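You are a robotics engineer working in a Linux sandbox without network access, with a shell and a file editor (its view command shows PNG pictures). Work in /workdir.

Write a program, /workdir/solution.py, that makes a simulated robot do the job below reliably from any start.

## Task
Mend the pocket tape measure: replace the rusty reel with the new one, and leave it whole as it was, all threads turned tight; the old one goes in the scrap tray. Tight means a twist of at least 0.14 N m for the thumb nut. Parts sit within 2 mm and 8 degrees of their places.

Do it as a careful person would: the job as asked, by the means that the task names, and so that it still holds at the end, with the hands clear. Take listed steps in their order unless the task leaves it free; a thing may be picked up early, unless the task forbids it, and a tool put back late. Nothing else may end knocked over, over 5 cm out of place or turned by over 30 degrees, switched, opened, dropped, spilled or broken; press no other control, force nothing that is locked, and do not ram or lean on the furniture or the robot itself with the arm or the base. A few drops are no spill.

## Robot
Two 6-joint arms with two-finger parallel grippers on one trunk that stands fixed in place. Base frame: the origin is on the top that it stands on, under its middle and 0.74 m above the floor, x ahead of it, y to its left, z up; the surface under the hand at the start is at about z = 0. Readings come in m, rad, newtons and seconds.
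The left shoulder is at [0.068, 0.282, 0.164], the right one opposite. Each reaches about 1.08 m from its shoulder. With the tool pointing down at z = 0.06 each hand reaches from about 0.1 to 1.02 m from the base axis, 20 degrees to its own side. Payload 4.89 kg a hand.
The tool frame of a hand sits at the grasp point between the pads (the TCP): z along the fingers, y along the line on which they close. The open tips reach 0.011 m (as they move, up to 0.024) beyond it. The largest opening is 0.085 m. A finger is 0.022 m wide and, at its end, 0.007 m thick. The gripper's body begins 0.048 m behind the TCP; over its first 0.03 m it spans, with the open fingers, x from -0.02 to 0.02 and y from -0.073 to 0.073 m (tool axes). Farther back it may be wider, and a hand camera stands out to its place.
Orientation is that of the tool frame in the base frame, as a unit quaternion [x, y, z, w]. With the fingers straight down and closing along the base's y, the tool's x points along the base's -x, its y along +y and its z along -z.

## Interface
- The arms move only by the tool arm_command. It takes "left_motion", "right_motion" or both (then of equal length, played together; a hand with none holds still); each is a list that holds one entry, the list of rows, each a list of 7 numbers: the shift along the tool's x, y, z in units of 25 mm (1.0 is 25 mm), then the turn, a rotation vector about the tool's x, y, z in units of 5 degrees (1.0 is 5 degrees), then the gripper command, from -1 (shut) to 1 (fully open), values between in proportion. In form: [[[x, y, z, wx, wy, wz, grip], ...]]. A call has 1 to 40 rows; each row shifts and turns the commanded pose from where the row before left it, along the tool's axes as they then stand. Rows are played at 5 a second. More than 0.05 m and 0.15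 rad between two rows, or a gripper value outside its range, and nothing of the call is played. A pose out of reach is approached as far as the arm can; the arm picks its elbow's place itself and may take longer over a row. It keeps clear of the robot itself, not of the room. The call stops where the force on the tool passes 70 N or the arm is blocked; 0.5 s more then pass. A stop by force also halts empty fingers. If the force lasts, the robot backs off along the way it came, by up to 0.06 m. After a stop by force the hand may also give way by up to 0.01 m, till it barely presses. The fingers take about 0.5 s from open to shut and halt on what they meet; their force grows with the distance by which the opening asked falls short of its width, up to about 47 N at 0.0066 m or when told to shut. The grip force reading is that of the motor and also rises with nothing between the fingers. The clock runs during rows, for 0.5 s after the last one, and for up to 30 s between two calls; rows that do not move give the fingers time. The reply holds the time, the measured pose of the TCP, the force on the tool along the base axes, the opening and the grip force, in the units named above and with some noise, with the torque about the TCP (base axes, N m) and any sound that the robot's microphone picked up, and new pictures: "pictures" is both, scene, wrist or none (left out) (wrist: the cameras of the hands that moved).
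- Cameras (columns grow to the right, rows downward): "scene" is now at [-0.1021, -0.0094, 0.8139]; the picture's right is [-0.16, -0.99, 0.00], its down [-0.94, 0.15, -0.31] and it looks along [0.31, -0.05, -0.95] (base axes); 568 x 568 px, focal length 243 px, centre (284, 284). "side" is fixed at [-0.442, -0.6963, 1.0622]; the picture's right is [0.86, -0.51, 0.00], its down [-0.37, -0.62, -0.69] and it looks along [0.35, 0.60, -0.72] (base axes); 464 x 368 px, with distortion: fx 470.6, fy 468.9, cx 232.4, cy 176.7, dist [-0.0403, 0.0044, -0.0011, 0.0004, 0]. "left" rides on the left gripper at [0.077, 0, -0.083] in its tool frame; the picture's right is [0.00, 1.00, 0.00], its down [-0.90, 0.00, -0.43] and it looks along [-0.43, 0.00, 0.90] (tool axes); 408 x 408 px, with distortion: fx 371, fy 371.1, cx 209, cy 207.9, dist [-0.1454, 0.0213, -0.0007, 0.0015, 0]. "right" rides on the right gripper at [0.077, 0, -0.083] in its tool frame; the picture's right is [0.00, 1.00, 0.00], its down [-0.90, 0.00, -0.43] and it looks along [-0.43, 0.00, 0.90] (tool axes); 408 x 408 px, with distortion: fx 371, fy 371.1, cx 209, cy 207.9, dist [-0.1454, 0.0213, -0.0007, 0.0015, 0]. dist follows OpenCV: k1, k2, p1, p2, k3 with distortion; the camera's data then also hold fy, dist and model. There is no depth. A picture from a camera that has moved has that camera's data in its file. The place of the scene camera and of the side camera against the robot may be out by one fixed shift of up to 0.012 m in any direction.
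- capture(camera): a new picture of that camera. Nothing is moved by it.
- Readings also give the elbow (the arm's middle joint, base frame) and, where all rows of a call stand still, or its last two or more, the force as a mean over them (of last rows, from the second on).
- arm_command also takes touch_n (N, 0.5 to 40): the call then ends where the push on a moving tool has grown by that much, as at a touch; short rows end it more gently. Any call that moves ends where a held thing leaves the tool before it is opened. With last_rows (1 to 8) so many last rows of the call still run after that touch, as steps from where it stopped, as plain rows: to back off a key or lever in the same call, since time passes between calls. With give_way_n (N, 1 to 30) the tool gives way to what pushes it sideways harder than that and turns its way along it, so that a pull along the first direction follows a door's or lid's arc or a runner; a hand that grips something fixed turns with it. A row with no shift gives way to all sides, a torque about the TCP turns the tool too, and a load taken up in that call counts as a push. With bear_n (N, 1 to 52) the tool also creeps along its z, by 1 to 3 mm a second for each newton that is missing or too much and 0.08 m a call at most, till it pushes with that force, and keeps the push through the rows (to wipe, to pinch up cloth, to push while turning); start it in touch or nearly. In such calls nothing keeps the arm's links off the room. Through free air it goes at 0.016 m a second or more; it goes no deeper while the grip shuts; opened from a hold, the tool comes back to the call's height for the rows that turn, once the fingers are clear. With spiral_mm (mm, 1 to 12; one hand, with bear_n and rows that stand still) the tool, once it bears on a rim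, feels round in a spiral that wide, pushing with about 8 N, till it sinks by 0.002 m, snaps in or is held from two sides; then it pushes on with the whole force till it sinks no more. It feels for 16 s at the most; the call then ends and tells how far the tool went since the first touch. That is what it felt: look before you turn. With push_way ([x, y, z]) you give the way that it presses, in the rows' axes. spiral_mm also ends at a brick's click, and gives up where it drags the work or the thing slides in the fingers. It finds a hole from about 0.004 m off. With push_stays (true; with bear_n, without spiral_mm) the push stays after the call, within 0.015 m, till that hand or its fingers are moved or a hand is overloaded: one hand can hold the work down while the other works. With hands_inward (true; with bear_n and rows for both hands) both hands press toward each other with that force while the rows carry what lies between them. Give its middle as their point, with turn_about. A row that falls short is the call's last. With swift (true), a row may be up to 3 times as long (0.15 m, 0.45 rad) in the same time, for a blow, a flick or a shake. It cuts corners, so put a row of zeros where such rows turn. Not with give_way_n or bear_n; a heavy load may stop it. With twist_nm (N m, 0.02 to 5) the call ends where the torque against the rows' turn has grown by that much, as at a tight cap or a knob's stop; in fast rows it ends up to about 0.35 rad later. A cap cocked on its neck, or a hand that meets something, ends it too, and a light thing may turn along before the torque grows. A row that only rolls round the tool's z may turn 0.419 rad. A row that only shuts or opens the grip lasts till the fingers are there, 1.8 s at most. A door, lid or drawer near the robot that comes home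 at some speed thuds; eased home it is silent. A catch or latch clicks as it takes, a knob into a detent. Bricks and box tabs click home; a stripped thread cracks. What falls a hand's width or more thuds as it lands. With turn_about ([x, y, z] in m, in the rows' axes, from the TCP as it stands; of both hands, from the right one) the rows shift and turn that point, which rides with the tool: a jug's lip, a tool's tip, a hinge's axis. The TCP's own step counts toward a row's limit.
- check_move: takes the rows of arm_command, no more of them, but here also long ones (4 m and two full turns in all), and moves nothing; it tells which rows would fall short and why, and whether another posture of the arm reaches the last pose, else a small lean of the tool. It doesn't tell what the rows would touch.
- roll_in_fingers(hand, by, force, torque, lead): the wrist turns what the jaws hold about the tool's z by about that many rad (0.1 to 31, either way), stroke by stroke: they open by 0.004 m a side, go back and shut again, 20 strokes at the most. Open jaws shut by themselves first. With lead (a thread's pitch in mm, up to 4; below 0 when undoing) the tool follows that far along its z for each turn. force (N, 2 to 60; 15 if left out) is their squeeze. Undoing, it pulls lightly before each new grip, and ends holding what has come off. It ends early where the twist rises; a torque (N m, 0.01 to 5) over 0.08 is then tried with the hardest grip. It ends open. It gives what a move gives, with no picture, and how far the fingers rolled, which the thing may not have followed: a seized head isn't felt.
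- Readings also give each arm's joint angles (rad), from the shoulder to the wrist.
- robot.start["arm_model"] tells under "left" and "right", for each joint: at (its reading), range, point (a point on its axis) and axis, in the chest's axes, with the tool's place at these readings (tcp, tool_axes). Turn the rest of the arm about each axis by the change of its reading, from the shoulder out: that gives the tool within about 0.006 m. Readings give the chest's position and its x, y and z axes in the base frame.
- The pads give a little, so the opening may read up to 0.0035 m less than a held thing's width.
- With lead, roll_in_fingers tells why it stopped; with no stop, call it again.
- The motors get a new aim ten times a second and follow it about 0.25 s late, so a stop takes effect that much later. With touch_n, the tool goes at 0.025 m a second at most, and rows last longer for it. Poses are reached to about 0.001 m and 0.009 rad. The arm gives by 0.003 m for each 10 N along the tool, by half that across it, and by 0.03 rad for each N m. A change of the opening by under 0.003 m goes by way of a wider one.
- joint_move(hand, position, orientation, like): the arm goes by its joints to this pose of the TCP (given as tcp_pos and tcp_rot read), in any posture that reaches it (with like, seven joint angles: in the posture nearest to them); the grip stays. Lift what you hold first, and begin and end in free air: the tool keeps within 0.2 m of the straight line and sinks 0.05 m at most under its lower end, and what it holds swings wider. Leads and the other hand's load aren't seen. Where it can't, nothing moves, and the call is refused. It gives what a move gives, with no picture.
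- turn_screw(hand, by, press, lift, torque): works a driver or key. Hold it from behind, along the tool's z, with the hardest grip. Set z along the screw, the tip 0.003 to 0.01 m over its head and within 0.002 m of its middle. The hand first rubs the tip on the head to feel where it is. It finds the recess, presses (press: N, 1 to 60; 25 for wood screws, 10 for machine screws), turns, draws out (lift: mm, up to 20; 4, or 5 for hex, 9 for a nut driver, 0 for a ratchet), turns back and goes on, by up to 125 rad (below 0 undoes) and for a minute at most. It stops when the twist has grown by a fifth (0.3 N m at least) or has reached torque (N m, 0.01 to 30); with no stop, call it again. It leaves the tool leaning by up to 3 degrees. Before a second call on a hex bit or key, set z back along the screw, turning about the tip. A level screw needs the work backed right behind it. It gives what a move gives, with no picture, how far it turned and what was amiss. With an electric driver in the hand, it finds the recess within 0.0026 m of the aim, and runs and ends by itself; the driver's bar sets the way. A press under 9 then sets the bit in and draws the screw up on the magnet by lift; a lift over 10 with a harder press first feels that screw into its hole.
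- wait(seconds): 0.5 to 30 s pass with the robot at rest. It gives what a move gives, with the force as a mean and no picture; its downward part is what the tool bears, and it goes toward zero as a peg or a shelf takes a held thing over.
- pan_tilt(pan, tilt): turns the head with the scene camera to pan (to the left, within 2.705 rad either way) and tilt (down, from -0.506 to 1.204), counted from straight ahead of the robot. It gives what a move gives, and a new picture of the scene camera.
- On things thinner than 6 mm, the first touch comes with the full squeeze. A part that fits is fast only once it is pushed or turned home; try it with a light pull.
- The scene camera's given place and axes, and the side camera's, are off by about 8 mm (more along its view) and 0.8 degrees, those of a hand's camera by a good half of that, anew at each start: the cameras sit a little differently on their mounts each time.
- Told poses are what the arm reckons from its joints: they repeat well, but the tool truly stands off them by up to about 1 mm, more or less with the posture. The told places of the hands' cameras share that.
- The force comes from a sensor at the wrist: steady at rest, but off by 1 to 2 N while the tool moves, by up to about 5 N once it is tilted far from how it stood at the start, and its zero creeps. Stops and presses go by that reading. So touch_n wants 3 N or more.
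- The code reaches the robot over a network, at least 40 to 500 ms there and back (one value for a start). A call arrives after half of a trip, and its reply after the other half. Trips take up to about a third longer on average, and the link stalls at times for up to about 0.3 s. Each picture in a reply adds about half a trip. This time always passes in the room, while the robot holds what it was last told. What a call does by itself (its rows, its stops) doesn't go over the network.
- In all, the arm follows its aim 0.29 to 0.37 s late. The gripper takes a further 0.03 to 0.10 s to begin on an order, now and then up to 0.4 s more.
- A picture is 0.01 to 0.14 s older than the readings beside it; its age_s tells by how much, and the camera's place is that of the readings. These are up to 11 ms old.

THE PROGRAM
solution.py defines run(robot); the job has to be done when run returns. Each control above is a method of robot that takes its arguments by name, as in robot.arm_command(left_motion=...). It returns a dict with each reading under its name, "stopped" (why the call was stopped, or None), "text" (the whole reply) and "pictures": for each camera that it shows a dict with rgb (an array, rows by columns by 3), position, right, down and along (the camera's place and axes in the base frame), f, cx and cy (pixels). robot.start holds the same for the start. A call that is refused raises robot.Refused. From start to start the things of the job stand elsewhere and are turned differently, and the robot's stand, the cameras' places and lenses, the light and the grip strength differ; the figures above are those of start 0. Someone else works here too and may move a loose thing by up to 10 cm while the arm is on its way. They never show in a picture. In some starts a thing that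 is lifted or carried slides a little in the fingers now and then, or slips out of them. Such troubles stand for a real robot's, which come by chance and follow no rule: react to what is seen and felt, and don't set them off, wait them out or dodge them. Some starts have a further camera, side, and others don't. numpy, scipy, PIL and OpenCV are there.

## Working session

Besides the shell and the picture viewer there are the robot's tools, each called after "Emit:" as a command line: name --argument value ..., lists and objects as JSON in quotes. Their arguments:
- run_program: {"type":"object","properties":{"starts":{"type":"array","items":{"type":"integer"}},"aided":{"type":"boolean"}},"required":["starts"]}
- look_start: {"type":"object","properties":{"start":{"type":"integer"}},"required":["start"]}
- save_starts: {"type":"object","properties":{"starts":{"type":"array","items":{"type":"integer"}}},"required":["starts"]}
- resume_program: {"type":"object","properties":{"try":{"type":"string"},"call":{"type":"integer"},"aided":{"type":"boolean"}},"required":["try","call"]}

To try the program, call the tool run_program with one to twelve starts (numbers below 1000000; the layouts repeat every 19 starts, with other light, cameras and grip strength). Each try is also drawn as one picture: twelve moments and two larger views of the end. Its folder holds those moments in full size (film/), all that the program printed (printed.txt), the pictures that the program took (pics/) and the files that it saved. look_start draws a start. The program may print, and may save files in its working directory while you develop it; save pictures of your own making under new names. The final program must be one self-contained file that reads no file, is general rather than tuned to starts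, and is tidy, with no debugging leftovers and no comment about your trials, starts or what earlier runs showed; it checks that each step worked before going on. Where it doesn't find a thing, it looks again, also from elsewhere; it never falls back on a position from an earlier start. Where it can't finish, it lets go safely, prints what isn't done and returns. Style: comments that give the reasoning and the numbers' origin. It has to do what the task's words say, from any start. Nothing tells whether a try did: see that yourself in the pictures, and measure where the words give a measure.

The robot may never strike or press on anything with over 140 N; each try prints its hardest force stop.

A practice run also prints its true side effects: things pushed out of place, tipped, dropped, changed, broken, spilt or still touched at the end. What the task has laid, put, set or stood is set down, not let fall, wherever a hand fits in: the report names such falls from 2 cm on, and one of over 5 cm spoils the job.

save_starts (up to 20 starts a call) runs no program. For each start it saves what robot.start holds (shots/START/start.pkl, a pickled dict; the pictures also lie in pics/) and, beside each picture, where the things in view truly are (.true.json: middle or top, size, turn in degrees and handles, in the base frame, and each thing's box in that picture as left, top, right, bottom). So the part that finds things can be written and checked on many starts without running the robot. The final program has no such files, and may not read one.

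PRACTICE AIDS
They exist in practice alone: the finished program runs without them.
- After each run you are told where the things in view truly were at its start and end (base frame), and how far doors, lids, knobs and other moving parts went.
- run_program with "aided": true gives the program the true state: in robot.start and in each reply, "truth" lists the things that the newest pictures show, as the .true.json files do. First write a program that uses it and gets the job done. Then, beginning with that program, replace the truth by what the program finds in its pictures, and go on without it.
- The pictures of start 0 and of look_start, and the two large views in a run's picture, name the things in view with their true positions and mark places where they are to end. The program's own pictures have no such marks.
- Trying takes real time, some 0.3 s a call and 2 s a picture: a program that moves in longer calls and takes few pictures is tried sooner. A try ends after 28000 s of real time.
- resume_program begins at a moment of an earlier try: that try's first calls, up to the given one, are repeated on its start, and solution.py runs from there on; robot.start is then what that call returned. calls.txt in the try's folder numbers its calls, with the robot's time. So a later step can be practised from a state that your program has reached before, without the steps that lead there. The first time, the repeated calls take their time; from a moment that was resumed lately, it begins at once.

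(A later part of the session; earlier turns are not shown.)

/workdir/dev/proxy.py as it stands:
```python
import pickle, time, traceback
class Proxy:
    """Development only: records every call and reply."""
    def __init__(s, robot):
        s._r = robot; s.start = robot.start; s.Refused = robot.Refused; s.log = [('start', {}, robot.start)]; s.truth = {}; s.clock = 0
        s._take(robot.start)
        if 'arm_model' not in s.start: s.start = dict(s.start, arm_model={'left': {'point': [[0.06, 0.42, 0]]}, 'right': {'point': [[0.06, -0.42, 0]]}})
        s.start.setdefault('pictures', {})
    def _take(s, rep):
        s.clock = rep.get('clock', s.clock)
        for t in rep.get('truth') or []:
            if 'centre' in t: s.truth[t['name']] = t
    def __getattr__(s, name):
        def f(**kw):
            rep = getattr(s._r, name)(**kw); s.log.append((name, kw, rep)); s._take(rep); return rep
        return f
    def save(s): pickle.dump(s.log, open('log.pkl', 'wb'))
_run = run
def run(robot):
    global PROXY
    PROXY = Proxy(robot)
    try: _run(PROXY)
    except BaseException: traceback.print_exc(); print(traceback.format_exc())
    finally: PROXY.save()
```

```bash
        if hand.state[2] > state[2] + 0.008 or distance(hand.state, state) > 0.004:
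            hand.travel(pose(state, HOVER_Z, yaw))
            if hand.run(hand.line(state, 0.004) + hand.still(), touch_n=5):
                raise Trouble("the fingers did not get down to the nut")
        else:
            hand.run(hand.line(pose(state, state[2], hand.state[3])) + hand.roll(yaw - hand.state[3]) + hand.still())
        hand.fingers(0)
        if abs(hand.width - BY_NUT.width) > 0.003:
            raise Trouble("the grip on the nut failed")

    def turn_nut(self, angle, press, step=0.41):
        """Turn while pressing; returns the twist against the turn at its end."""
        hand = self.hand
        missing = max(press - hand.push, 0)
        stopped = hand.run(hand.still(1 + int(np.sqrt(missing))) + hand.roll(angle, step), bear_n=press)
        if stopped:
            raise Trouble(f"turning the nut was stopped ({stopped})")
        return -np.sign(angle) * hand.reading("moment")[2]

    def release_nut(self):
        self.hand.unload()
        self.hand.fingers(BY_NUT.opening)

    def stroke_angle(self):
        """Strokes that are no multiple of a half turn centre the nut from ever other sides."""
        low, high = self.sweep()
        return low, high, max(angle for angle in rad([90, 135, 225, 270, 315]) if angle <= high - low)

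    def touch_nut(self):
        """The height at which shut fingers touch the top of the nut."""
        hand = self.hand
        hand.opening = 0
        hand.travel(pose(self.case.place, HOVER_Z, np.clip(hand.state[3], *self.sweep())))
        seated = NUT_SEAT + NUT_HEIGHT + tip_reach(0)
        touched = hand.feel_down(seated + 0.008, seated - 0.004)
        height = hand.position[2]
        hand.rise(HOVER_Z)
        if not touched:
            raise Trouble("the nut was not felt")
        return height

    def unscrew(self):
        hand, nut = self.hand, self.nut
        if self.nut_top is None:
            self.nut_top = self.touch_nut()
        low, high, angle = self.stroke_angle()
        press = TIGHTEN_PRESS if self.jammed else LOOSEN_PRESS
        while self.turns_out < THREAD_TURNS + 0.6:
            self.grip_nut(low)
            self.turn_nut(angle, press if self.turns_out < 0.5 else RUN_PRESS)
            self.release_nut()
            self.turns_out += angle / (2 * np.pi)
        nut.place = self.seat(nut)
        self.take(nut, pose(nut.place, LOOSE_NUT + NUT_GRIP.height, hand.state[3]))
        # A short lift shows whether the case still hangs on the nut.
        hand.rise(hand.state[2] + 0.006, 0.003)
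        view = View(hand)
        heights = [measure([view], CLOSED_CASE, self.case.place * [1, 1, 0, 1, 1, 1] + [0, 0, z, 0, 0, 0])[1]
                   for z in (0, 0.006)]
        if heights[1] > heights[0]:
            hand.feel_down(hand.state[2], hand.state[2] - 0.009)
            self.let_go()
            self.turns_out = 0.0
            raise Trouble("the nut was not off yet")
        self.case.looks = [CLOSED_CASE, RUSTY_IN_CASE, EMPTY_CASE, NEW_IN_CASE]
        self.lift()
        self.lay_aside(self.case.place)

    def screw_home(self):
        """Run the nut down until the case turns along with it, then tighten it and check its height."""
        hand = self.hand
        low, high, angle = self.stroke_angle()
        turned = 0.0
        while turned < THREAD_TURNS + 4:
            self.grip_nut(high)
            self.turn_nut(-angle, RUN_PRESS)
            self.release_nut()
            turned += angle / (2 * np.pi)
            self.turns_out = max(self.turns_out - angle / (2 * np.pi), 0)
            if self.turns_out < 1.2:
                before = self.case.place
                place, agree = measure([View(hand)], CLOSED_CASE, before)
                if agree > 0.3:
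                    self.case.place = place
                    if abs(wrap(place[YAW] - before[YAW])) > rad(35) and self.turns_out < 0.1:
                        break
        # Under a hard press the nut slides in the pads and the fingertips rub on the cover. Backing the
        # nut off measures that rub; what more it takes until the case slips is the twist on the nut.
        self.grip_nut(high - rad(60))
        rub = self.turn_nut(rad(60), TIGHTEN_PRESS, 0.15)
        twist = self.turn_nut(-min(high - low, rad(150)), TIGHTEN_PRESS, 0.12) - rub
        self.release_nut()
        hand.rise(HOVER_Z)
        self.inspect()
        if self.touch_nut() > self.nut_top + 0.0013:
            self.jammed = twist > TIGHT
            raise Trouble("the nut is not down")
        if twist < TIGHT:
            raise Trouble(f"the nut took only {twist:.2f} N m")
        self.tight = True

    # ---- the other parts
    def take_cover_off(self):
        self.cover.place, self.cover.apart = self.seat(self.cover), False
        self.move_aside(self.cover, self.case.place, refresh=self.inspect)

    def tray_goal(self):
        return np.r_[self.tray.place[:2], TRAY_FLOOR]

    def scrap(self):
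        rusty = self.rusty
        rusty.apart = self.case.look is not RUSTY_IN_CASE
        if rusty.apart:
            self.locate(rusty)
            self.scrapped = share([self.view], "red", disc(rusty.place, 0.026, 0.036)) > 0.5
            if self.scrapped:
                return
        self.locate_tray()
        if rusty.apart:
            put = self.fetch(rusty, self.tray_goal())
        else:
            rusty.place = self.seat(rusty)
            if not self.way(self.hand, rusty, self.tray_goal()) and self.way(self.hand.other, rusty, self.tray_goal()):
                self.use(self.hand.other)
            self.inspect(rusty)
            way = self.way(self.hand, rusty, self.tray_goal())
            if not way:
                return self.move_aside(rusty, self.tray.place, self.hands, self.inspect)
            self.take(rusty, way[0])
            self.lift()
            put = way[1]
        # With its tail the reel's middle lies off its axis.
        goal = self.tray_goal() - spin(put[3] + self.held_at[YAW]) @ [0.007, -0.005, 0]
        state = self.state_for(goal, put)
        view, _ = self.view_past_load(state)
        if share([view], "red", disc(self.tray.place, 0, 0.05, TRAY_FLOOR)) < 0.85:
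            raise Trouble("the scrap tray is no longer there")
        self.set_down(state)
        rusty.apart = True
        self.locate(rusty)
        self.scrapped = share([self.view], "red", disc(rusty.place, 0.026, 0.036)) > 0.5

    def fit_part(self, part):
        """Bring a part over the post and lower it to its seat."""
        part.apart = True
        size = 3 if part is self.nut else 6
        put = self.fetch(part, self.seat(part)[:size])
        hand = self.hand
        view, firm = self.view_past_load(self.state_for(self.seat(part)[:size], put))
        if not firm:
            raise Trouble(f"the {part.name} slid in the fingers")
        place, agree = fit([view], self.case.look, self.case.place, (X, Y, YAW), (10, 6, 3, 2))
        if agree < 0.4 or distance(place, self.case.place) > 0.006:
            raise Trouble("the case is no longer there")
        self.case.place = place
        seat = self.seat(part)[:size]
        state = self.state_for(seat, put)
        over_post = state[2] + POST_TOP + 0.002 - seat[Z]
        self.carry(pose(state, stand_back(state)[2] - seat[Z], state[3]))
        for _ in range(3):
            hand.run(hand.line(pose(state, over_post, state[3]), 0.004) + hand.still())
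            if distance(hand.position, state) < 0.0004:
                break
            hand.trust_readings(0.7)
            hand.rise(over_post + 0.004)
        hand.feel_down(over_post, state[2] - 0.003)
        if not hand.holding:
            raise Trouble(f"the {part.name} slipped out")
        if hand.position[2] > state[2] + 0.0012:
            hand.run(hand.still(5), bear_n=7)
        if hand.position[2] > state[2] + 0.0012:
            raise Trouble(f"the {part.name} stuck {1000 * (hand.position[2] - state[2]):.0f} mm over its seat")
        part.apart = False
        if part is self.nut:
            self.turns_out = THREAD_TURNS
        self.let_go()

    def put_back(self):
        """Lay the tape measure as it lay: tightening has turned it, and it may have been moved for room."""
        case = self.case
        goal = self.home if self.shifted else np.r_[case.place[:3], self.home[YAW], 0, 0]
        near = distance(goal, case.place) < 0.01
        miss = wrap(goal[YAW] - case.place[YAW])
        if near and abs(miss) < rad(8):
            self.finished = True
            return
        for part_of_turn in (1, 0.5, 0):
            goal = np.r_[goal[:3], case.place[YAW] + part_of_turn * miss, 0, 0]
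            way = self.way(self.hand, case, goal)
            if way:
                above = 0.004 if near else CARRY
                self.take(case, way[0])
                self.lift(above)
                return self.set_down(self.state_for(goal, way[1]), above)
        if not self.way(self.hand.other, case, goal):
            self.finished = True
        self.use(self.hand.other)

    # ---- the whole
    def make_safe(self):
        """Put down what is held and get the hand clear of the table."""
        hand = self.hand
        hand.unload()
        if self.held and hand.holding:
            self.lift()
            if hand.holding:
                return self.lay_aside(self.case.place)
        if self.held:
            self.held.place, self.held.apart = self.held_place(), True
        self.held, hand.load = None, 0.0
        if hand.opening == 0:
            hand.fingers(min(hand.width + 0.015, FULL_OPENING))
        hand.rise(HOVER_Z)

    def not_done(self):
        return [text for done, text in (
            (self.scrapped, "the rusty reel is not in the scrap tray"), (self.renewed, "the new reel is not in"),
            (self.tight, "the tape measure is not screwed shut")) if not done]


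def run(robot):
    job, troubles = Job(robot), 0
    for _ in range(60):
        try:
            if troubles and (job.held or job.hand.opening == 0 or job.hand.state[2] < HOVER_Z - 0.002):
                job.make_safe()
            job.step()
        except Trouble as trouble:
            print("Trouble:", trouble)
            troubles += 1
        if job.finished or troubles >= 6:
            break
    job.hand.to_gate()
    print("Not done: " + "; ".join(job.not_done()) if job.not_done() else "The tape measure is mended.")
E
cat > dev/trace.py <<'E'

# ---- development tracing
np.set_printoptions(precision=1, suppress=True, linewidth=220)
TRUE = {'tape measure': 'tape measure case', 'cover': 'tape measure cover'}
def _tp(name):
    t = PROXY.truth.get(TRUE.get(name, name))
    if not t: return None
    y = rad(t['yaw']); off = {'reel': [.0078, -.0031], 'measure': [.0013, 0], 'cover': [.0013, 0]}.get(name.split()[-1], [0, 0])
    return np.r_[np.array(t['centre'][:2]) - spin(y)[:2, :2] @ off, t['foot_top_z'][0], y, rad(t['tilt'])]
def _fm(p): return '(%.1f %.1f %.1f y%.1f)' % (*(np.array(p[:3]) * 1000), np.degrees(wrap(p[3])))
def _err(name, p):
    t = _tp(name)
    return '' if t is None or p is None else ' err' + _fm(p[:4] - t[:4]) + (' tilt%.0f' % np.degrees(t[4]) if t[4] else '')
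def _say(*a): print('[%d #%d]' % (PROXY.clock, len(PROXY.log) - 1), *a)
LOOKS = {id(v): k for k, v in list(globals().items()) if isinstance(v, Look)}
_fits = []
def _wrap(cls, name, after, before=None):
    f = getattr(cls, name)
    def g(self, *a, **k):
        if before: before(self, *a, **k)
        r = f(self, *a, **k)
        if after: after(self, r, *a, **k)
        return r
    setattr(cls, name, g)
_fit = fit
def fit(views, look, place, *a, **k):
    r = _fit(views, look, place, *a, **k); _fits.append((LOOKS.get(id(look)), r)); return r
def _ag(look): return next(('%.2f' % r[1] for n, r in _fits[::-1] if n == LOOKS[id(look)]), '-')
_wrap(Bench, 'close_look', lambda s, r, p, t: _say('see' if r else 'MISS', p.name, LOOKS[id(p.look)], _fm(p.place), _ag(p.look), _err(p.name, p.place)))
_wrap(Bench, 'locate_tray', lambda s, r: _say('tray', _fm(s.tray.place), _err('scrap tray', s.tray.place)))
_wrap(Bench, 'calibrate', lambda s, r, *a: _say('calib', s.hand.name, s.hand.calibrated, s.hand.camera_fix * 1000, '%.2f' % _fits[-1][1][1] if _fits else ''))
_wrap(Bench, 'use', None, lambda s, h: h is not s.hand and _say('use', h.name))
_wrap(Job, 'begin', lambda s, r: _say('leaflet', s.hand.leaflet if s.hand.leaflet is None else _fm(np.insert(s.hand.leaflet, 2, 0)) + _err('pocket tape measure leaflet', np.insert(s.hand.leaflet, 2, 0)), [_err(p.name, p.place)[:16] if p.place is not None else None for p in (s.new, s.case, s.tray)]))
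_wrap(Bench, 'take', lambda s, r, p, st: _say('take', p.name, 'w%.1f' % (s.hand.width * 1000), 'lean%.0f' % np.degrees(st[4]) if abs(st[4]) > .01 else '', _fm(s.held_at), '%.2f' % s.held_agree, _err(p.name, s.held_place())))
_wrap(Bench, 'view_past_load', lambda s, r, st: _say('held', r[1], _fm(s.held_at), '%.2f' % _fits[-1][1][1], 'fit', _err(s.held.name, _fits[-1][1][0])))
_wrap(Bench, 'let_go', None, lambda s: _say('let go', s.held.name, _fm(s.held_place()), 'F', s.hand.reading('wrist_force'), 'case', _ag(s.case.look), _err('tape measure', s.case.place)))
_wrap(Job, 'touch_nut', lambda s, r: _say('nut top %.1f' % (r * 1000)))
_st = []
def _turn(s, r, a, p, *k):
    _st.append('%d/%.2f/%.1f/%.1f' % (np.degrees(a), r, s.hand.position[2] * 1000, s.hand.width * 1000))
_wrap(Job, 'turn_nut', _turn)
_say0 = _say
def _say(*a):
    if _st: print('   strokes', ' '.join(_st)); _st.clear()
    _say0(*a)
_wrap(Job, 'make_safe', None, lambda s: _say('make safe', s.hand.position * 1000, s.hand.reading('wrist_force'), 'w%.1f' % (s.hand.width * 1000), s.hand.readings['stopped']))
E
cat > build.sh <<'E'
#!/bin/bash
# ./build.sh [dev]: join the sources into solution.py
cd /workdir
cat src/a_head.py src/b_arm.py src/c_vision.py src/d_job.py > solution.py
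[ "$1" = dev ] && cat dev/trace.py dev/proxy.py >> solution.py
python3 -c "import ast;ast.parse(open('solution.py').read());exec(open('solution.py').read())"
E
chmod +x build.sh; ./build.sh dev; python3 -m pyflakes solution.py 2>/dev/null | head; sed -i 's/\[.0078,-.0036\]/[.0078,-.0031]/; s/\[.0016,0\]/[.0013,0]/g' dev/off.py; python3 /tmp/t4.py; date
```

```text
0 1.0 (270.4 -70.6 0.0 y0.0 t0.0 0.0) (270.2 -70.3 0.0 y0.0 t0.0 0.0) 0.94 ['0.12', '0.01']
1 0.79 (185.7 -7.3 11.0 y0.0 t0.0 0.0) (185.4 -6.9 11.0 y-88.1 t0.0 0.0) 0.82 ['-0.05', '-0.32']
2 1.0 (185.5 -7.3 11.0 y0.0 t0.0 0.0) (185.7 -7.1 11.0 y-87.9 t0.0 0.0) 0.92 ['0.13', '-0.25']
3 0.85 (185.2 -7.1 11.0 y0.0 t0.0 0.0) (185.6 -6.8 11.0 y-87.7 t0.0 0.0) 0.86 ['0.18', '-0.49']
6 1.0 (109.4 -59.7 0.0 y0.0 t0.0 0.0) (109.4 -59.4 0.0 y-87.5 t0.0 0.0) 0.97 ['0.11', '-0.28']
7 1.0 (186.1 -8.3 0.0 y0.0 t0.0 0.0) (185.7 -7.5 0.0 y-89.1 t0.0 0.0) 0.75 ['0.21', '0.06']
8 1.0 (184.5 -8.9 0.0 y0.0 t0.0 0.0) (185.1 -7.9 0.0 y-86.5 t0.0 0.0) 0.74 ['0.41', '0.05']
9 1.0 (184.6 -7.0 0.0 y0.0 t0.0 0.0) (185.1 -7.2 0.0 y-86.9 t0.0 0.0) 0.63 ['0.35', '-0.05']
10 0.95 (184.3 -8.7 0.0 y0.0 t0.0 0.0) (185.0 -8.1 0.0 y-85.9 t0.0 0.0) 0.49 ['0.37', '-1.20']
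8 1.0 (184.5 -8.9 3.0 y0.0 t0.0 0.0) (184.9 -8.1 3.0 y-73.2 t0.0 0.0) 1.0 ['0.33']
10 0.95 (184.3 -8.7 3.0 y0.0 t0.0 0.0) (184.8 -8.2 3.0 y-72.3 t0.0 0.0) 0.83 ['0.39']
12 1.0 (176.5 -176.6 4.0 y0.0 t0.0 0.0) (176.9 -176.1 4.0 y-73.4 t0.0 0.0) 1.0 ['0.27']
13 0.8 (183.7 -6.9 0.0 y0.0 t0.0 0.0) (184.8 -6.6 0.0 y-87.9 t0.0 0.0) 0.82 ['-0.02', '-0.12']
14 0.82 (183.8 -8.3 0.0 y0.0 t0.0 0.0) (184.9 -6.6 0.0 y-87.3 t0.0 0.0) 0.9 ['0.09', '0.01']
15 0.8 (185.1 -8.2 0.0 y0.0 t0.0 0.0) (184.7 -6.9 0.0 y-88.1 t0.0 0.0) 0.83 ['0.02', '-0.06']
16 0.85 (184.9 -7.8 0.0 y0.0 t0.0 0.0) (185.0 -6.9 0.0 y-87.4 t0.0 0.0) 0.91 ['0.06', '0.01']
17 0.84 (242.1 109.4 0.0 y0.0 t0.0 0.0) (242.0 109.3 0.0 y-138.2 t0.0 0.0) 0.8 ['0.06', '0.49', '-0.08']
18 1.0 (241.6 109.3 0.0 y0.0 t0.0 0.0) (241.6 109.5 0.0 y-139.7 t0.0 0.0) 0.91 ['0.37', '0.15', '-0.09']
19 0.87 (241.6 110.1 0.0 y0.0 t0.0 0.0) (241.6 109.7 0.0 y-139.4 t0.0 0.0) 0.78 ['0.00', '0.52', '0.22']
4 0.83 (185.0 -7.9 56.0 y0.0 t0.0 0.0) (185.4 -7.6 56.0 y-87.5 t0.0 0.0) 0.73 ['-0.17', '-1.12']
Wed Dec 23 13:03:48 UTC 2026
```

```bash
cd /workdir && ls && wc -l src/*.py && cat build.sh && cat src/a_head.py src/b_arm.py
```

```text
build.sh
dev
pics
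runs
shots
solution.py
src
start0
   40 src/a_head.py
  345 src/b_arm.py
  363 src/c_vision.py
  722 src/d_job.py
 1470 total
#!/bin/bash
# ./build.sh [dev]: join the sources into solution.py
cd /workdir
cat src/a_head.py src/b_arm.py src/c_vision.py src/d_job.py > solution.py
[ "$1" = dev ] && cat dev/trace.py dev/proxy.py >> solution.py
python3 -c "import ast;ast.parse(open('solution.py').read());exec(open('solution.py').read())"
"""Replace the rusty reel of a pocket tape measure."""
from dataclasses import dataclass

import cv2
import numpy as np
from scipy.ndimage import map_coordinates
from scipy.optimize import least_squares
from scipy.spatial.transform import Rotation

UP = np.array([0.0, 0.0, 1.0])
rad = np.radians


class Trouble(Exception):
    """A step did not work. The caller may try it again or give up."""


def wrap(angle):
    return (angle + np.pi) % (2 * np.pi) - np.pi


def unit(angle):
    return np.stack([np.cos(angle), np.sin(angle), np.zeros_like(angle)], -1)


def spin(angle):
    return Rotation.from_rotvec(angle * UP).as_matrix()


def tool_axes(yaw, lean=0.0):
    """Fingers down with the camera's side (tool x) toward yaw; lean tips the hand to that side."""
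    flat, lean = unit(np.asarray(yaw, float)), np.asarray(lean, float)[..., None]
    x, y = flat * np.cos(lean) - UP * np.sin(lean), np.cross(flat, UP)
    return np.stack([x, y, np.cross(x, y)], -1)


def pose(xy, z, yaw, lean=0.0):
    return np.array([xy[0], xy[1], z, yaw, lean], float)


# --------------------------------------------------------------------------------------
# Arms. A state is (x, y, z, yaw, lean) of a TCP; yaw is not wrapped, so that it also tells
# on which side of its range the last joint stands.
# --------------------------------------------------------------------------------------

# Link lengths and offsets, read from robot.start["arm_model"].
SHOULDER_Z, UPPER_ARM, FOREARM = 0.164, 0.425, 0.392
UPPER_OFFSET, WRIST_OFFSET, WRIST_1, WRIST_2, WRIST_TO_TCP = 0.138, 0.134, 0.127, 0.1, 0.242
PAN_LIMIT, ROLL_LIMIT, ELBOW_LIMITS = 2.32, 2.92, (0.3, 2.8)     # a little inside the joints' ranges
NEAREST_WRIST = 0.22                            # nearer to its base the first joint has to race
FULL_OPENING = 0.085
GIVE = 0.0003                                   # m for each N along the tool

# The camera mast as capsules (end, end, radius with a margin), measured in the scene pictures:
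# the leaning pole, the round foot and the two long edges of the plate between them.
MAST = [((0, 0, 0.11), (-0.12, 0, 0.8), 0.026), ((0, 0, 0), (0, 0, 0.02), 0.056),
        ((0.058, 0.013, 0.1), (-0.1, 0.013, 0.1), 0.014),
        ((0.058, -0.013, 0.1), (-0.1, -0.013, 0.1), 0.014)]
# check_move refuses poses that bring links closer than about these distances.
OWN_MARGIN, OTHER_MARGIN = 0.031, 0.023
# The leaflet leans back from its foot: half its width, half its depth and its height.
LEAFLET = np.array([0.21, 0.0965, 0.265])
LEAFLET_MARGIN = 0.02
TRAVEL_Z = 0.34                                 # fingertips pass over the leaflet
HOVER_Z = 0.075                                 # fingertips pass over everything else


def tip_reach(width):
    """How far the fingertips stand out beyond the TCP: they advance on an arc as they shut."""
    return 0.0247 - 0.0137 * (width / FULL_OPENING) ** 2.4


def segment_distance(points, a, b):
    along = b - a
    t = ((points - a) * along).sum(-1) / ((along * along).sum(-1) + 1e-12)
    return np.linalg.norm(points - a - np.clip(t, 0, 1)[..., None] * along, axis=-1)


def leaflet_distance(points, pose):
    """Distance from the wedge that the leaflet fills. Its y axis points away from its face."""
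    x, y, z = np.moveaxis((points - [pose[0], pose[1], 0]) @ spin(pose[2]), -1, 0)
    half_width, half_depth, height = LEAFLET
    slope = np.arctan2(height, 2 * half_depth - 0.01)
    face = z * np.cos(slope) - (y + half_depth) * np.sin(slope)
    return np.max([face, abs(x) - half_width, y - half_depth, z - height], 0)


class Hand:
    """One arm: where it is, what it may touch, and how it gets somewhere."""

    def __init__(self, robot, name, readings):
        self.robot, self.name, self.readings = robot, name, readings
        self.side = 1 if name == "left" else -1
        self.base = np.array(robot.start["arm_model"][name]["point"][0][:2])
        self.other = None
        self.fixtures = list(MAST)
        self.leaflet = None
        self.camera_fix = np.zeros(6)   # how the camera truly sits on its mount
        self.calibrated = False
        self.load = 0.0                 # radius of what is carried
        self.opening = self.width       # the opening last asked for
        self.aim, self.aim_axes = self.position, self.axes

    # ---- readings
    def reading(self, key):
        return np.array(self.readings[f"{self.name}_{key}"], float)

    @property
    def position(self):
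        return self.reading("tcp_pos")

    @property
    def axes(self):
        return Rotation.from_quat(self.reading("tcp_rot")).as_matrix()

    @property
    def width(self):
        return float(self.reading("width"))

    @property
    def push(self):
        return self.reading("wrist_force")[2]

    def unwrapped_yaw(self, axes):
        joints = self.reading("joint angles")
        near = np.pi + self.side * (joints[6] - joints[0])
        return near + wrap(np.arctan2(axes[1, 0], axes[0, 0]) - near)

    @property
    def state(self):
        """The commanded state."""
        return np.r_[self.aim, self.unwrapped_yaw(self.aim_axes), -np.arcsin(self.aim_axes[2, 0])]

    def at_height(self, z):
        return pose(self.aim, z, *self.state[3:])

    # ---- geometry
    def pan(self, wrist_xy):
        reach = np.asarray(wrist_xy)[..., :2] - self.base
        sideways = np.arcsin(np.minimum(WRIST_OFFSET / np.linalg.norm(reach, axis=-1), 1))
        return np.arctan2(reach[..., 1], reach[..., 0]) + self.side * sideways

    def yaws(self, xy, step=rad(5)):
        """All yaws that the last joint allows above xy."""
        return self.pan(xy) + np.pi + np.arange(-ROLL_LIMIT + 0.03, ROLL_LIMIT, step)

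    def links(self, states, width):
        """The arm as capsules (end, end, radius) in the elbow-up posture, and its room within joint limits."""
        tcp, axes = states[:, :3], tool_axes(states[:, 3], states[:, 4])
        wrist3 = tcp - WRIST_TO_TCP * axes[..., 2]
        pan = self.pan(wrist3)
        out = unit(pan)
        inward = self.side * np.cross(out, UP)
        fifth_axis = self.side * np.cross(inward, axes[..., 2])
        wrist2 = wrist3 - WRIST_2 * fifth_axis / np.linalg.norm(fifth_axis, axis=1)[:, None]
        wrist1 = wrist2 - WRIST_1 * inward
        shoulder = np.r_[self.base, SHOULDER_Z] + 0 * tcp
        ahead, above = ((wrist1 - shoulder) * out).sum(1), wrist1[:, 2] - SHOULDER_Z
        cosine = (ahead ** 2 + above ** 2 - UPPER_ARM ** 2 - FOREARM ** 2) / (2 * UPPER_ARM * FOREARM)
        bend = np.arccos(np.clip(cosine, -1, 1))
        lift = np.arctan2(ahead, above) - np.arctan2(FOREARM * np.sin(bend), UPPER_ARM + FOREARM * np.cos(bend))
        elbow = shoulder + UPPER_ARM * (np.sin(lift)[:, None] * out + np.cos(lift)[:, None] * UP)

        def tool(*point):
            return tcp + axes @ np.array(point)

        pad, knuckle = width / 2 + 0.005, 0.037 + width / 7
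        capsules = [
            (shoulder - SHOULDER_Z * UP, shoulder - 0.12 * UP, 0.076),
            (shoulder - 0.1 * UP, shoulder + 0.02 * UP, 0.06),
            (shoulder + 0.04 * inward, shoulder + 0.158 * inward, 0.06),
            (shoulder + UPPER_OFFSET * inward, elbow + UPPER_OFFSET * inward, 0.052),
            (elbow + 0.02 * inward, elbow + 0.15 * inward, 0.057),
            (elbow, wrist1, 0.04),
            (wrist1 - 0.02 * inward, wrist2, 0.042),
            (1.2 * wrist2 - 0.2 * wrist3, wrist3, 0.042),
            (tool(0, 0, -0.262), tool(0, 0, -0.115), 0.04),
            (tool(0, -0.03, -0.095), tool(0, 0.03, -0.095), 0.028),
            (tool(0, -knuckle, -0.064), tool(0, knuckle, -0.064), 0.022),
            (tool(0.04, 0, -0.12), tool(0.082, 0, -0.095), 0.022),
            (tool(0, pad, 0.01), tool(0, knuckle, -0.055), 0.013),
            (tool(0, -pad, 0.01), tool(0, -knuckle, -0.055), 0.013)]
        if self.load:
            capsules.append((tool(0, 0, 0.024), tool(0, 0, 0.024), self.load))
        # Joint limits count as 0.2 m for each radian.
        angles = [PAN_LIMIT - abs(pan), ROLL_LIMIT - abs(states[:, 3] - np.pi - pan),
                  bend - ELBOW_LIMITS[0], ELBOW_LIMITS[1] - bend]
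        radius = np.linalg.norm(wrist3[:, :2] - self.base, axis=1)
        return capsules, np.minimum(0.2 * np.min(angles, 0), radius - NEAREST_WRIST)

    def clearance(self, states, width=None, other_state=None):
        """Room to spare (m, margins deducted) at each state; below zero it must not be used."""
        states = np.atleast_2d(states)
        capsules, joint_room = self.links(states, self.width if width is None else width)
        centres, radii = [], []
        for a, b, r in capsules[2:]:
            count = int(np.linalg.norm(b[0] - a[0]) / max(0.9 * r, 0.015)) + 2
            centres.append(a[:, None] + np.linspace(0, 1, count)[:, None] * (b - a)[:, None])
            radii.append(np.full(count, r))
        first_wrist = sum(map(len, radii[:4]))
        centres, radii = np.concatenate(centres, 1), np.concatenate(radii)

        other, _ = self.other.links((self.other.state if other_state is None else other_state)[None], FULL_OPENING)
        obstacles = self.fixtures + [(a[0], b[0], r + OTHER_MARGIN) for a, b, r in other]
        room = [(segment_distance(centres, np.array(a), np.array(b)) - radii - r).min(1) for a, b, r in obstacles]
        for a, b, r in capsules[:4]:
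            gap = segment_distance(centres[:, first_wrist:], a[:, None], b[:, None]) - radii[first_wrist:]
            room.append(gap.min(1) - r - OWN_MARGIN)
        if self.leaflet is not None:
            room.append((leaflet_distance(centres, self.leaflet) - radii).min(1) - LEAFLET_MARGIN)
        # Toward the other arm the robot's own check takes the gripper's body for a wide ball.
        body = states[:, :3] - 0.1 * tool_axes(states[:, 3], states[:, 4])[..., 2]
        room += [segment_distance(body, a[0], b[0]) - r - 0.064 - OTHER_MARGIN for a, b, r in other[:5]]
        return np.min(room + [joint_room], 0)

    def column_clearance(self, states, width):
        """For each state, the least clearance on the way down to it, with the other arm parked."""
        states = np.atleast_2d(states)
        columns = np.concatenate([states + [0, 0, above, 0, 0] for above in (0, 0.022, 0.045)])
        return self.clearance(columns, width, self.other.park_state()).reshape(3, -1).min(0)

    # ---- planning
    def plan(self, goal, floor):
        """Waypoints to goal that keep clear and stay above floor (two random trees, then shortcuts)."""
        start, scale = self.state, np.array([1, 1, 1, 0.1, 0.25])
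        width = max(self.width, self.opening)
        # An end that is a little too close to something must still be left or reached.
        need = min(0, *self.clearance([start, goal], width)) - 0.001

        def free(a, b):
            count = int(np.linalg.norm((b - a) * scale) / 0.012) + 2
            return self.clearance(np.linspace(a, b, count), width).min() >= need

        if free(start, goal):
            return [goal]
        random = np.random.default_rng(0)
        trees = [[[start]], [[goal]]]           # each node is kept as its path from the root
        for turn in range(1500):
            spread = 0.05 + turn / 1000
            low, high = np.minimum(start, goal), np.maximum(start, goal)
            sample = random.uniform(low - spread / scale, high + spread / scale)
            # The room is only known to be empty over the table, short of the wall.
            sample[0] = np.clip(sample[0], min(low[0], -0.1), max(high[0], 0.42))
            sample[1] = np.clip(sample[1], -0.95, 0.95)
            sample[2] = np.clip(sample[2], floor, max(high[2], floor + turn / 1000))
            sample[4] = np.clip(sample[4], low[4], high[4])
            joined = []
            for tree in trees:
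                path = min(tree, key=lambda p: np.linalg.norm((p[-1] - sample) * scale))
                if self.clearance(sample, width)[0] >= need and free(path[-1], sample):
                    tree.append(path + [sample])
                    joined.append(path)
            if len(joined) == 2:
                path = joined[0] + [sample] + joined[1][::-1]
                short, at = [], 0
                while at < len(path) - 1:
                    at = next(k for k in range(len(path) - 1, at, -1) if k == at + 1 or free(path[at], path[k]))
                    short.append(path[at])
                return short
        raise Trouble(f"no clear way for the {self.name} hand")

    # ---- moving
    def row(self, shift=(0, 0, 0), turn=(0, 0, 0)):
        """One row for a shift in the base frame and a turn about the tool's axes; the aim follows it."""
        row = np.r_[self.aim_axes.T @ np.array(shift, float) / 0.025, np.degrees(turn) / 5,
                    np.clip(2 * self.opening / FULL_OPENING - 1, -1, 1)]
        self.aim = self.aim + shift
        self.aim_axes = self.aim_axes @ Rotation.from_rotvec(turn).as_matrix()
        return row.tolist()

    def line(self, goal, step=0.045):
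        """Rows straight to a state, within the limits of 0.05 m and 0.15 rad a row."""
        change = np.asarray(goal, float) - self.state
        count = int(max(np.linalg.norm(change[:3]) / step, np.linalg.norm(change[3:]) / 0.135)) + 1
        rows = []
        for state in np.linspace(self.state, goal, count + 1)[1:]:
            turn = Rotation.from_matrix(self.aim_axes.T @ tool_axes(*state[3:])).as_rotvec()
            rows.append(self.row(state[:3] - self.aim, turn))
        return rows

    def roll(self, angle, step=0.41):
        """Rows that turn the upright hand about the vertical (counter-clockwise from above)."""
        count = int(abs(angle) / step) + 1
        return [self.row(turn=(0, 0, -angle / count)) for _ in range(count)]

    def still(self, count=1):
        return [self.row() for _ in range(count)]

    def run(self, rows, **options):
        """Play rows, 40 to a call, and keep the aim true. Returns why it stopped, or None."""
        stopped = None
        try:
            for first in range(0, len(rows), 40):
                reply = self.robot.arm_command(**{self.name + "_motion": [rows[first:first + 40]]}, **options)
                self.readings.update(reply)
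                stopped = reply["stopped"]
                if stopped:
                    break
        except self.robot.Refused as refusal:
            stopped = f"refused: {refusal}"
        if stopped and ("touch_n" not in options or "measured one" in stopped):
            self.aim, self.aim_axes = self.position, self.axes
        elif stopped or "bear_n" in options:
            self.aim = np.r_[self.aim[:2], self.position[2] - GIVE * max(self.push, 0)]
        return stopped

    def trust_readings(self, part):
        """In free air the true aim is near the measured pose; this keeps small errors from adding up."""
        self.aim = self.aim + part * (self.position - self.aim)
        turn = Rotation.from_matrix(self.aim_axes.T @ self.axes).as_rotvec()
        self.aim_axes = self.aim_axes @ Rotation.from_rotvec(part * turn).as_matrix()

    def travel(self, goal, floor=HOVER_Z):
        """Go to a state by a clear way that stays above floor, rising to it first."""
        floor = min(floor, goal[2])
        for _ in range(3):
            rows = self.line(self.at_height(floor), 0.02) if self.state[2] < floor - 0.002 else []
            for waypoint in self.plan(goal, floor):
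                rows += self.line(waypoint, 0.025 if self.load else 0.045)
            stopped = self.run(rows + self.still())
            arrived = not stopped and np.linalg.norm(self.position - goal[:3]) < 0.004
            self.trust_readings(0.5 if arrived else 1)
            if self.load and not self.holding:
                raise Trouble(f"the {self.name} hand lost its load")
            if arrived:
                return
        raise Trouble(f"the {self.name} hand did not arrive ({stopped})")

    def rise(self, z, step=0.02):
        if self.state[2] < z:
            self.run(self.line(self.at_height(z), step))

    def feel_down(self, slow_from, lowest, force=3.0):
        """Sink until something is touched, and say whether it was.

        A stop takes 0.3 s, so from slow_from on the hand creeps, which keeps the push under 10 N.
        """
        for z, step, limit in ((slow_from, 0.005, force + 2), (lowest, 0.0012, force)):
            if self.state[2] > z + 0.0005 and self.run(self.line(self.at_height(z), step) + self.still(), touch_n=limit):
                return True
        return self.push > force

    def unload(self):
        """Take back what the arm has given, so that it does not spring down as the fingers open."""
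        if self.push > 2:
            self.run(self.line(self.at_height(self.position[2]), 0.004))

    def fingers(self, opening):
        """A lone row for the grip lasts until the fingers are there."""
        self.opening = opening
        self.run(self.still())

    @property
    def holding(self):
        return self.opening == 0 and self.width > 0.002

    def park_state(self):
        """Swung out and back with the upper arm upright, which frees all the table between the arms."""
        pan = self.side * rad(130)
        xy = self.base + (0.43 * unit(pan) + WRIST_OFFSET * self.side * np.cross(unit(pan), UP))[:2]
        return pose(xy, 0.5, pan + np.pi)

    def to_gate(self):
        """To the state over the work from which the arm swings out, high above anything on the table."""
        xy = (0.28, self.side * 0.18)
        self.travel(pose(xy, TRAVEL_Z + 0.02, self.pan(xy) + np.pi),
                    TRAVEL_Z if self.state[2] > TRAVEL_Z - 0.01 else HOVER_Z)

    def park(self):
        if self.state[2] < TRAVEL_Z - 0.01:
            self.to_gate()
        self.travel(self.park_state(), TRAVEL_Z)


def make_hands(robot):
    readings = dict(robot.start)
    left, right = Hand(robot, "left", readings), Hand(robot, "right", readings)
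    left.other, right.other = right, left
    for name, picture in robot.start["pictures"].items():
        if name not in ("left", "right"):
            for hand in (left, right):
                hand.fixtures.append((picture["position"], picture["position"], 0.07))
    return left, right
```

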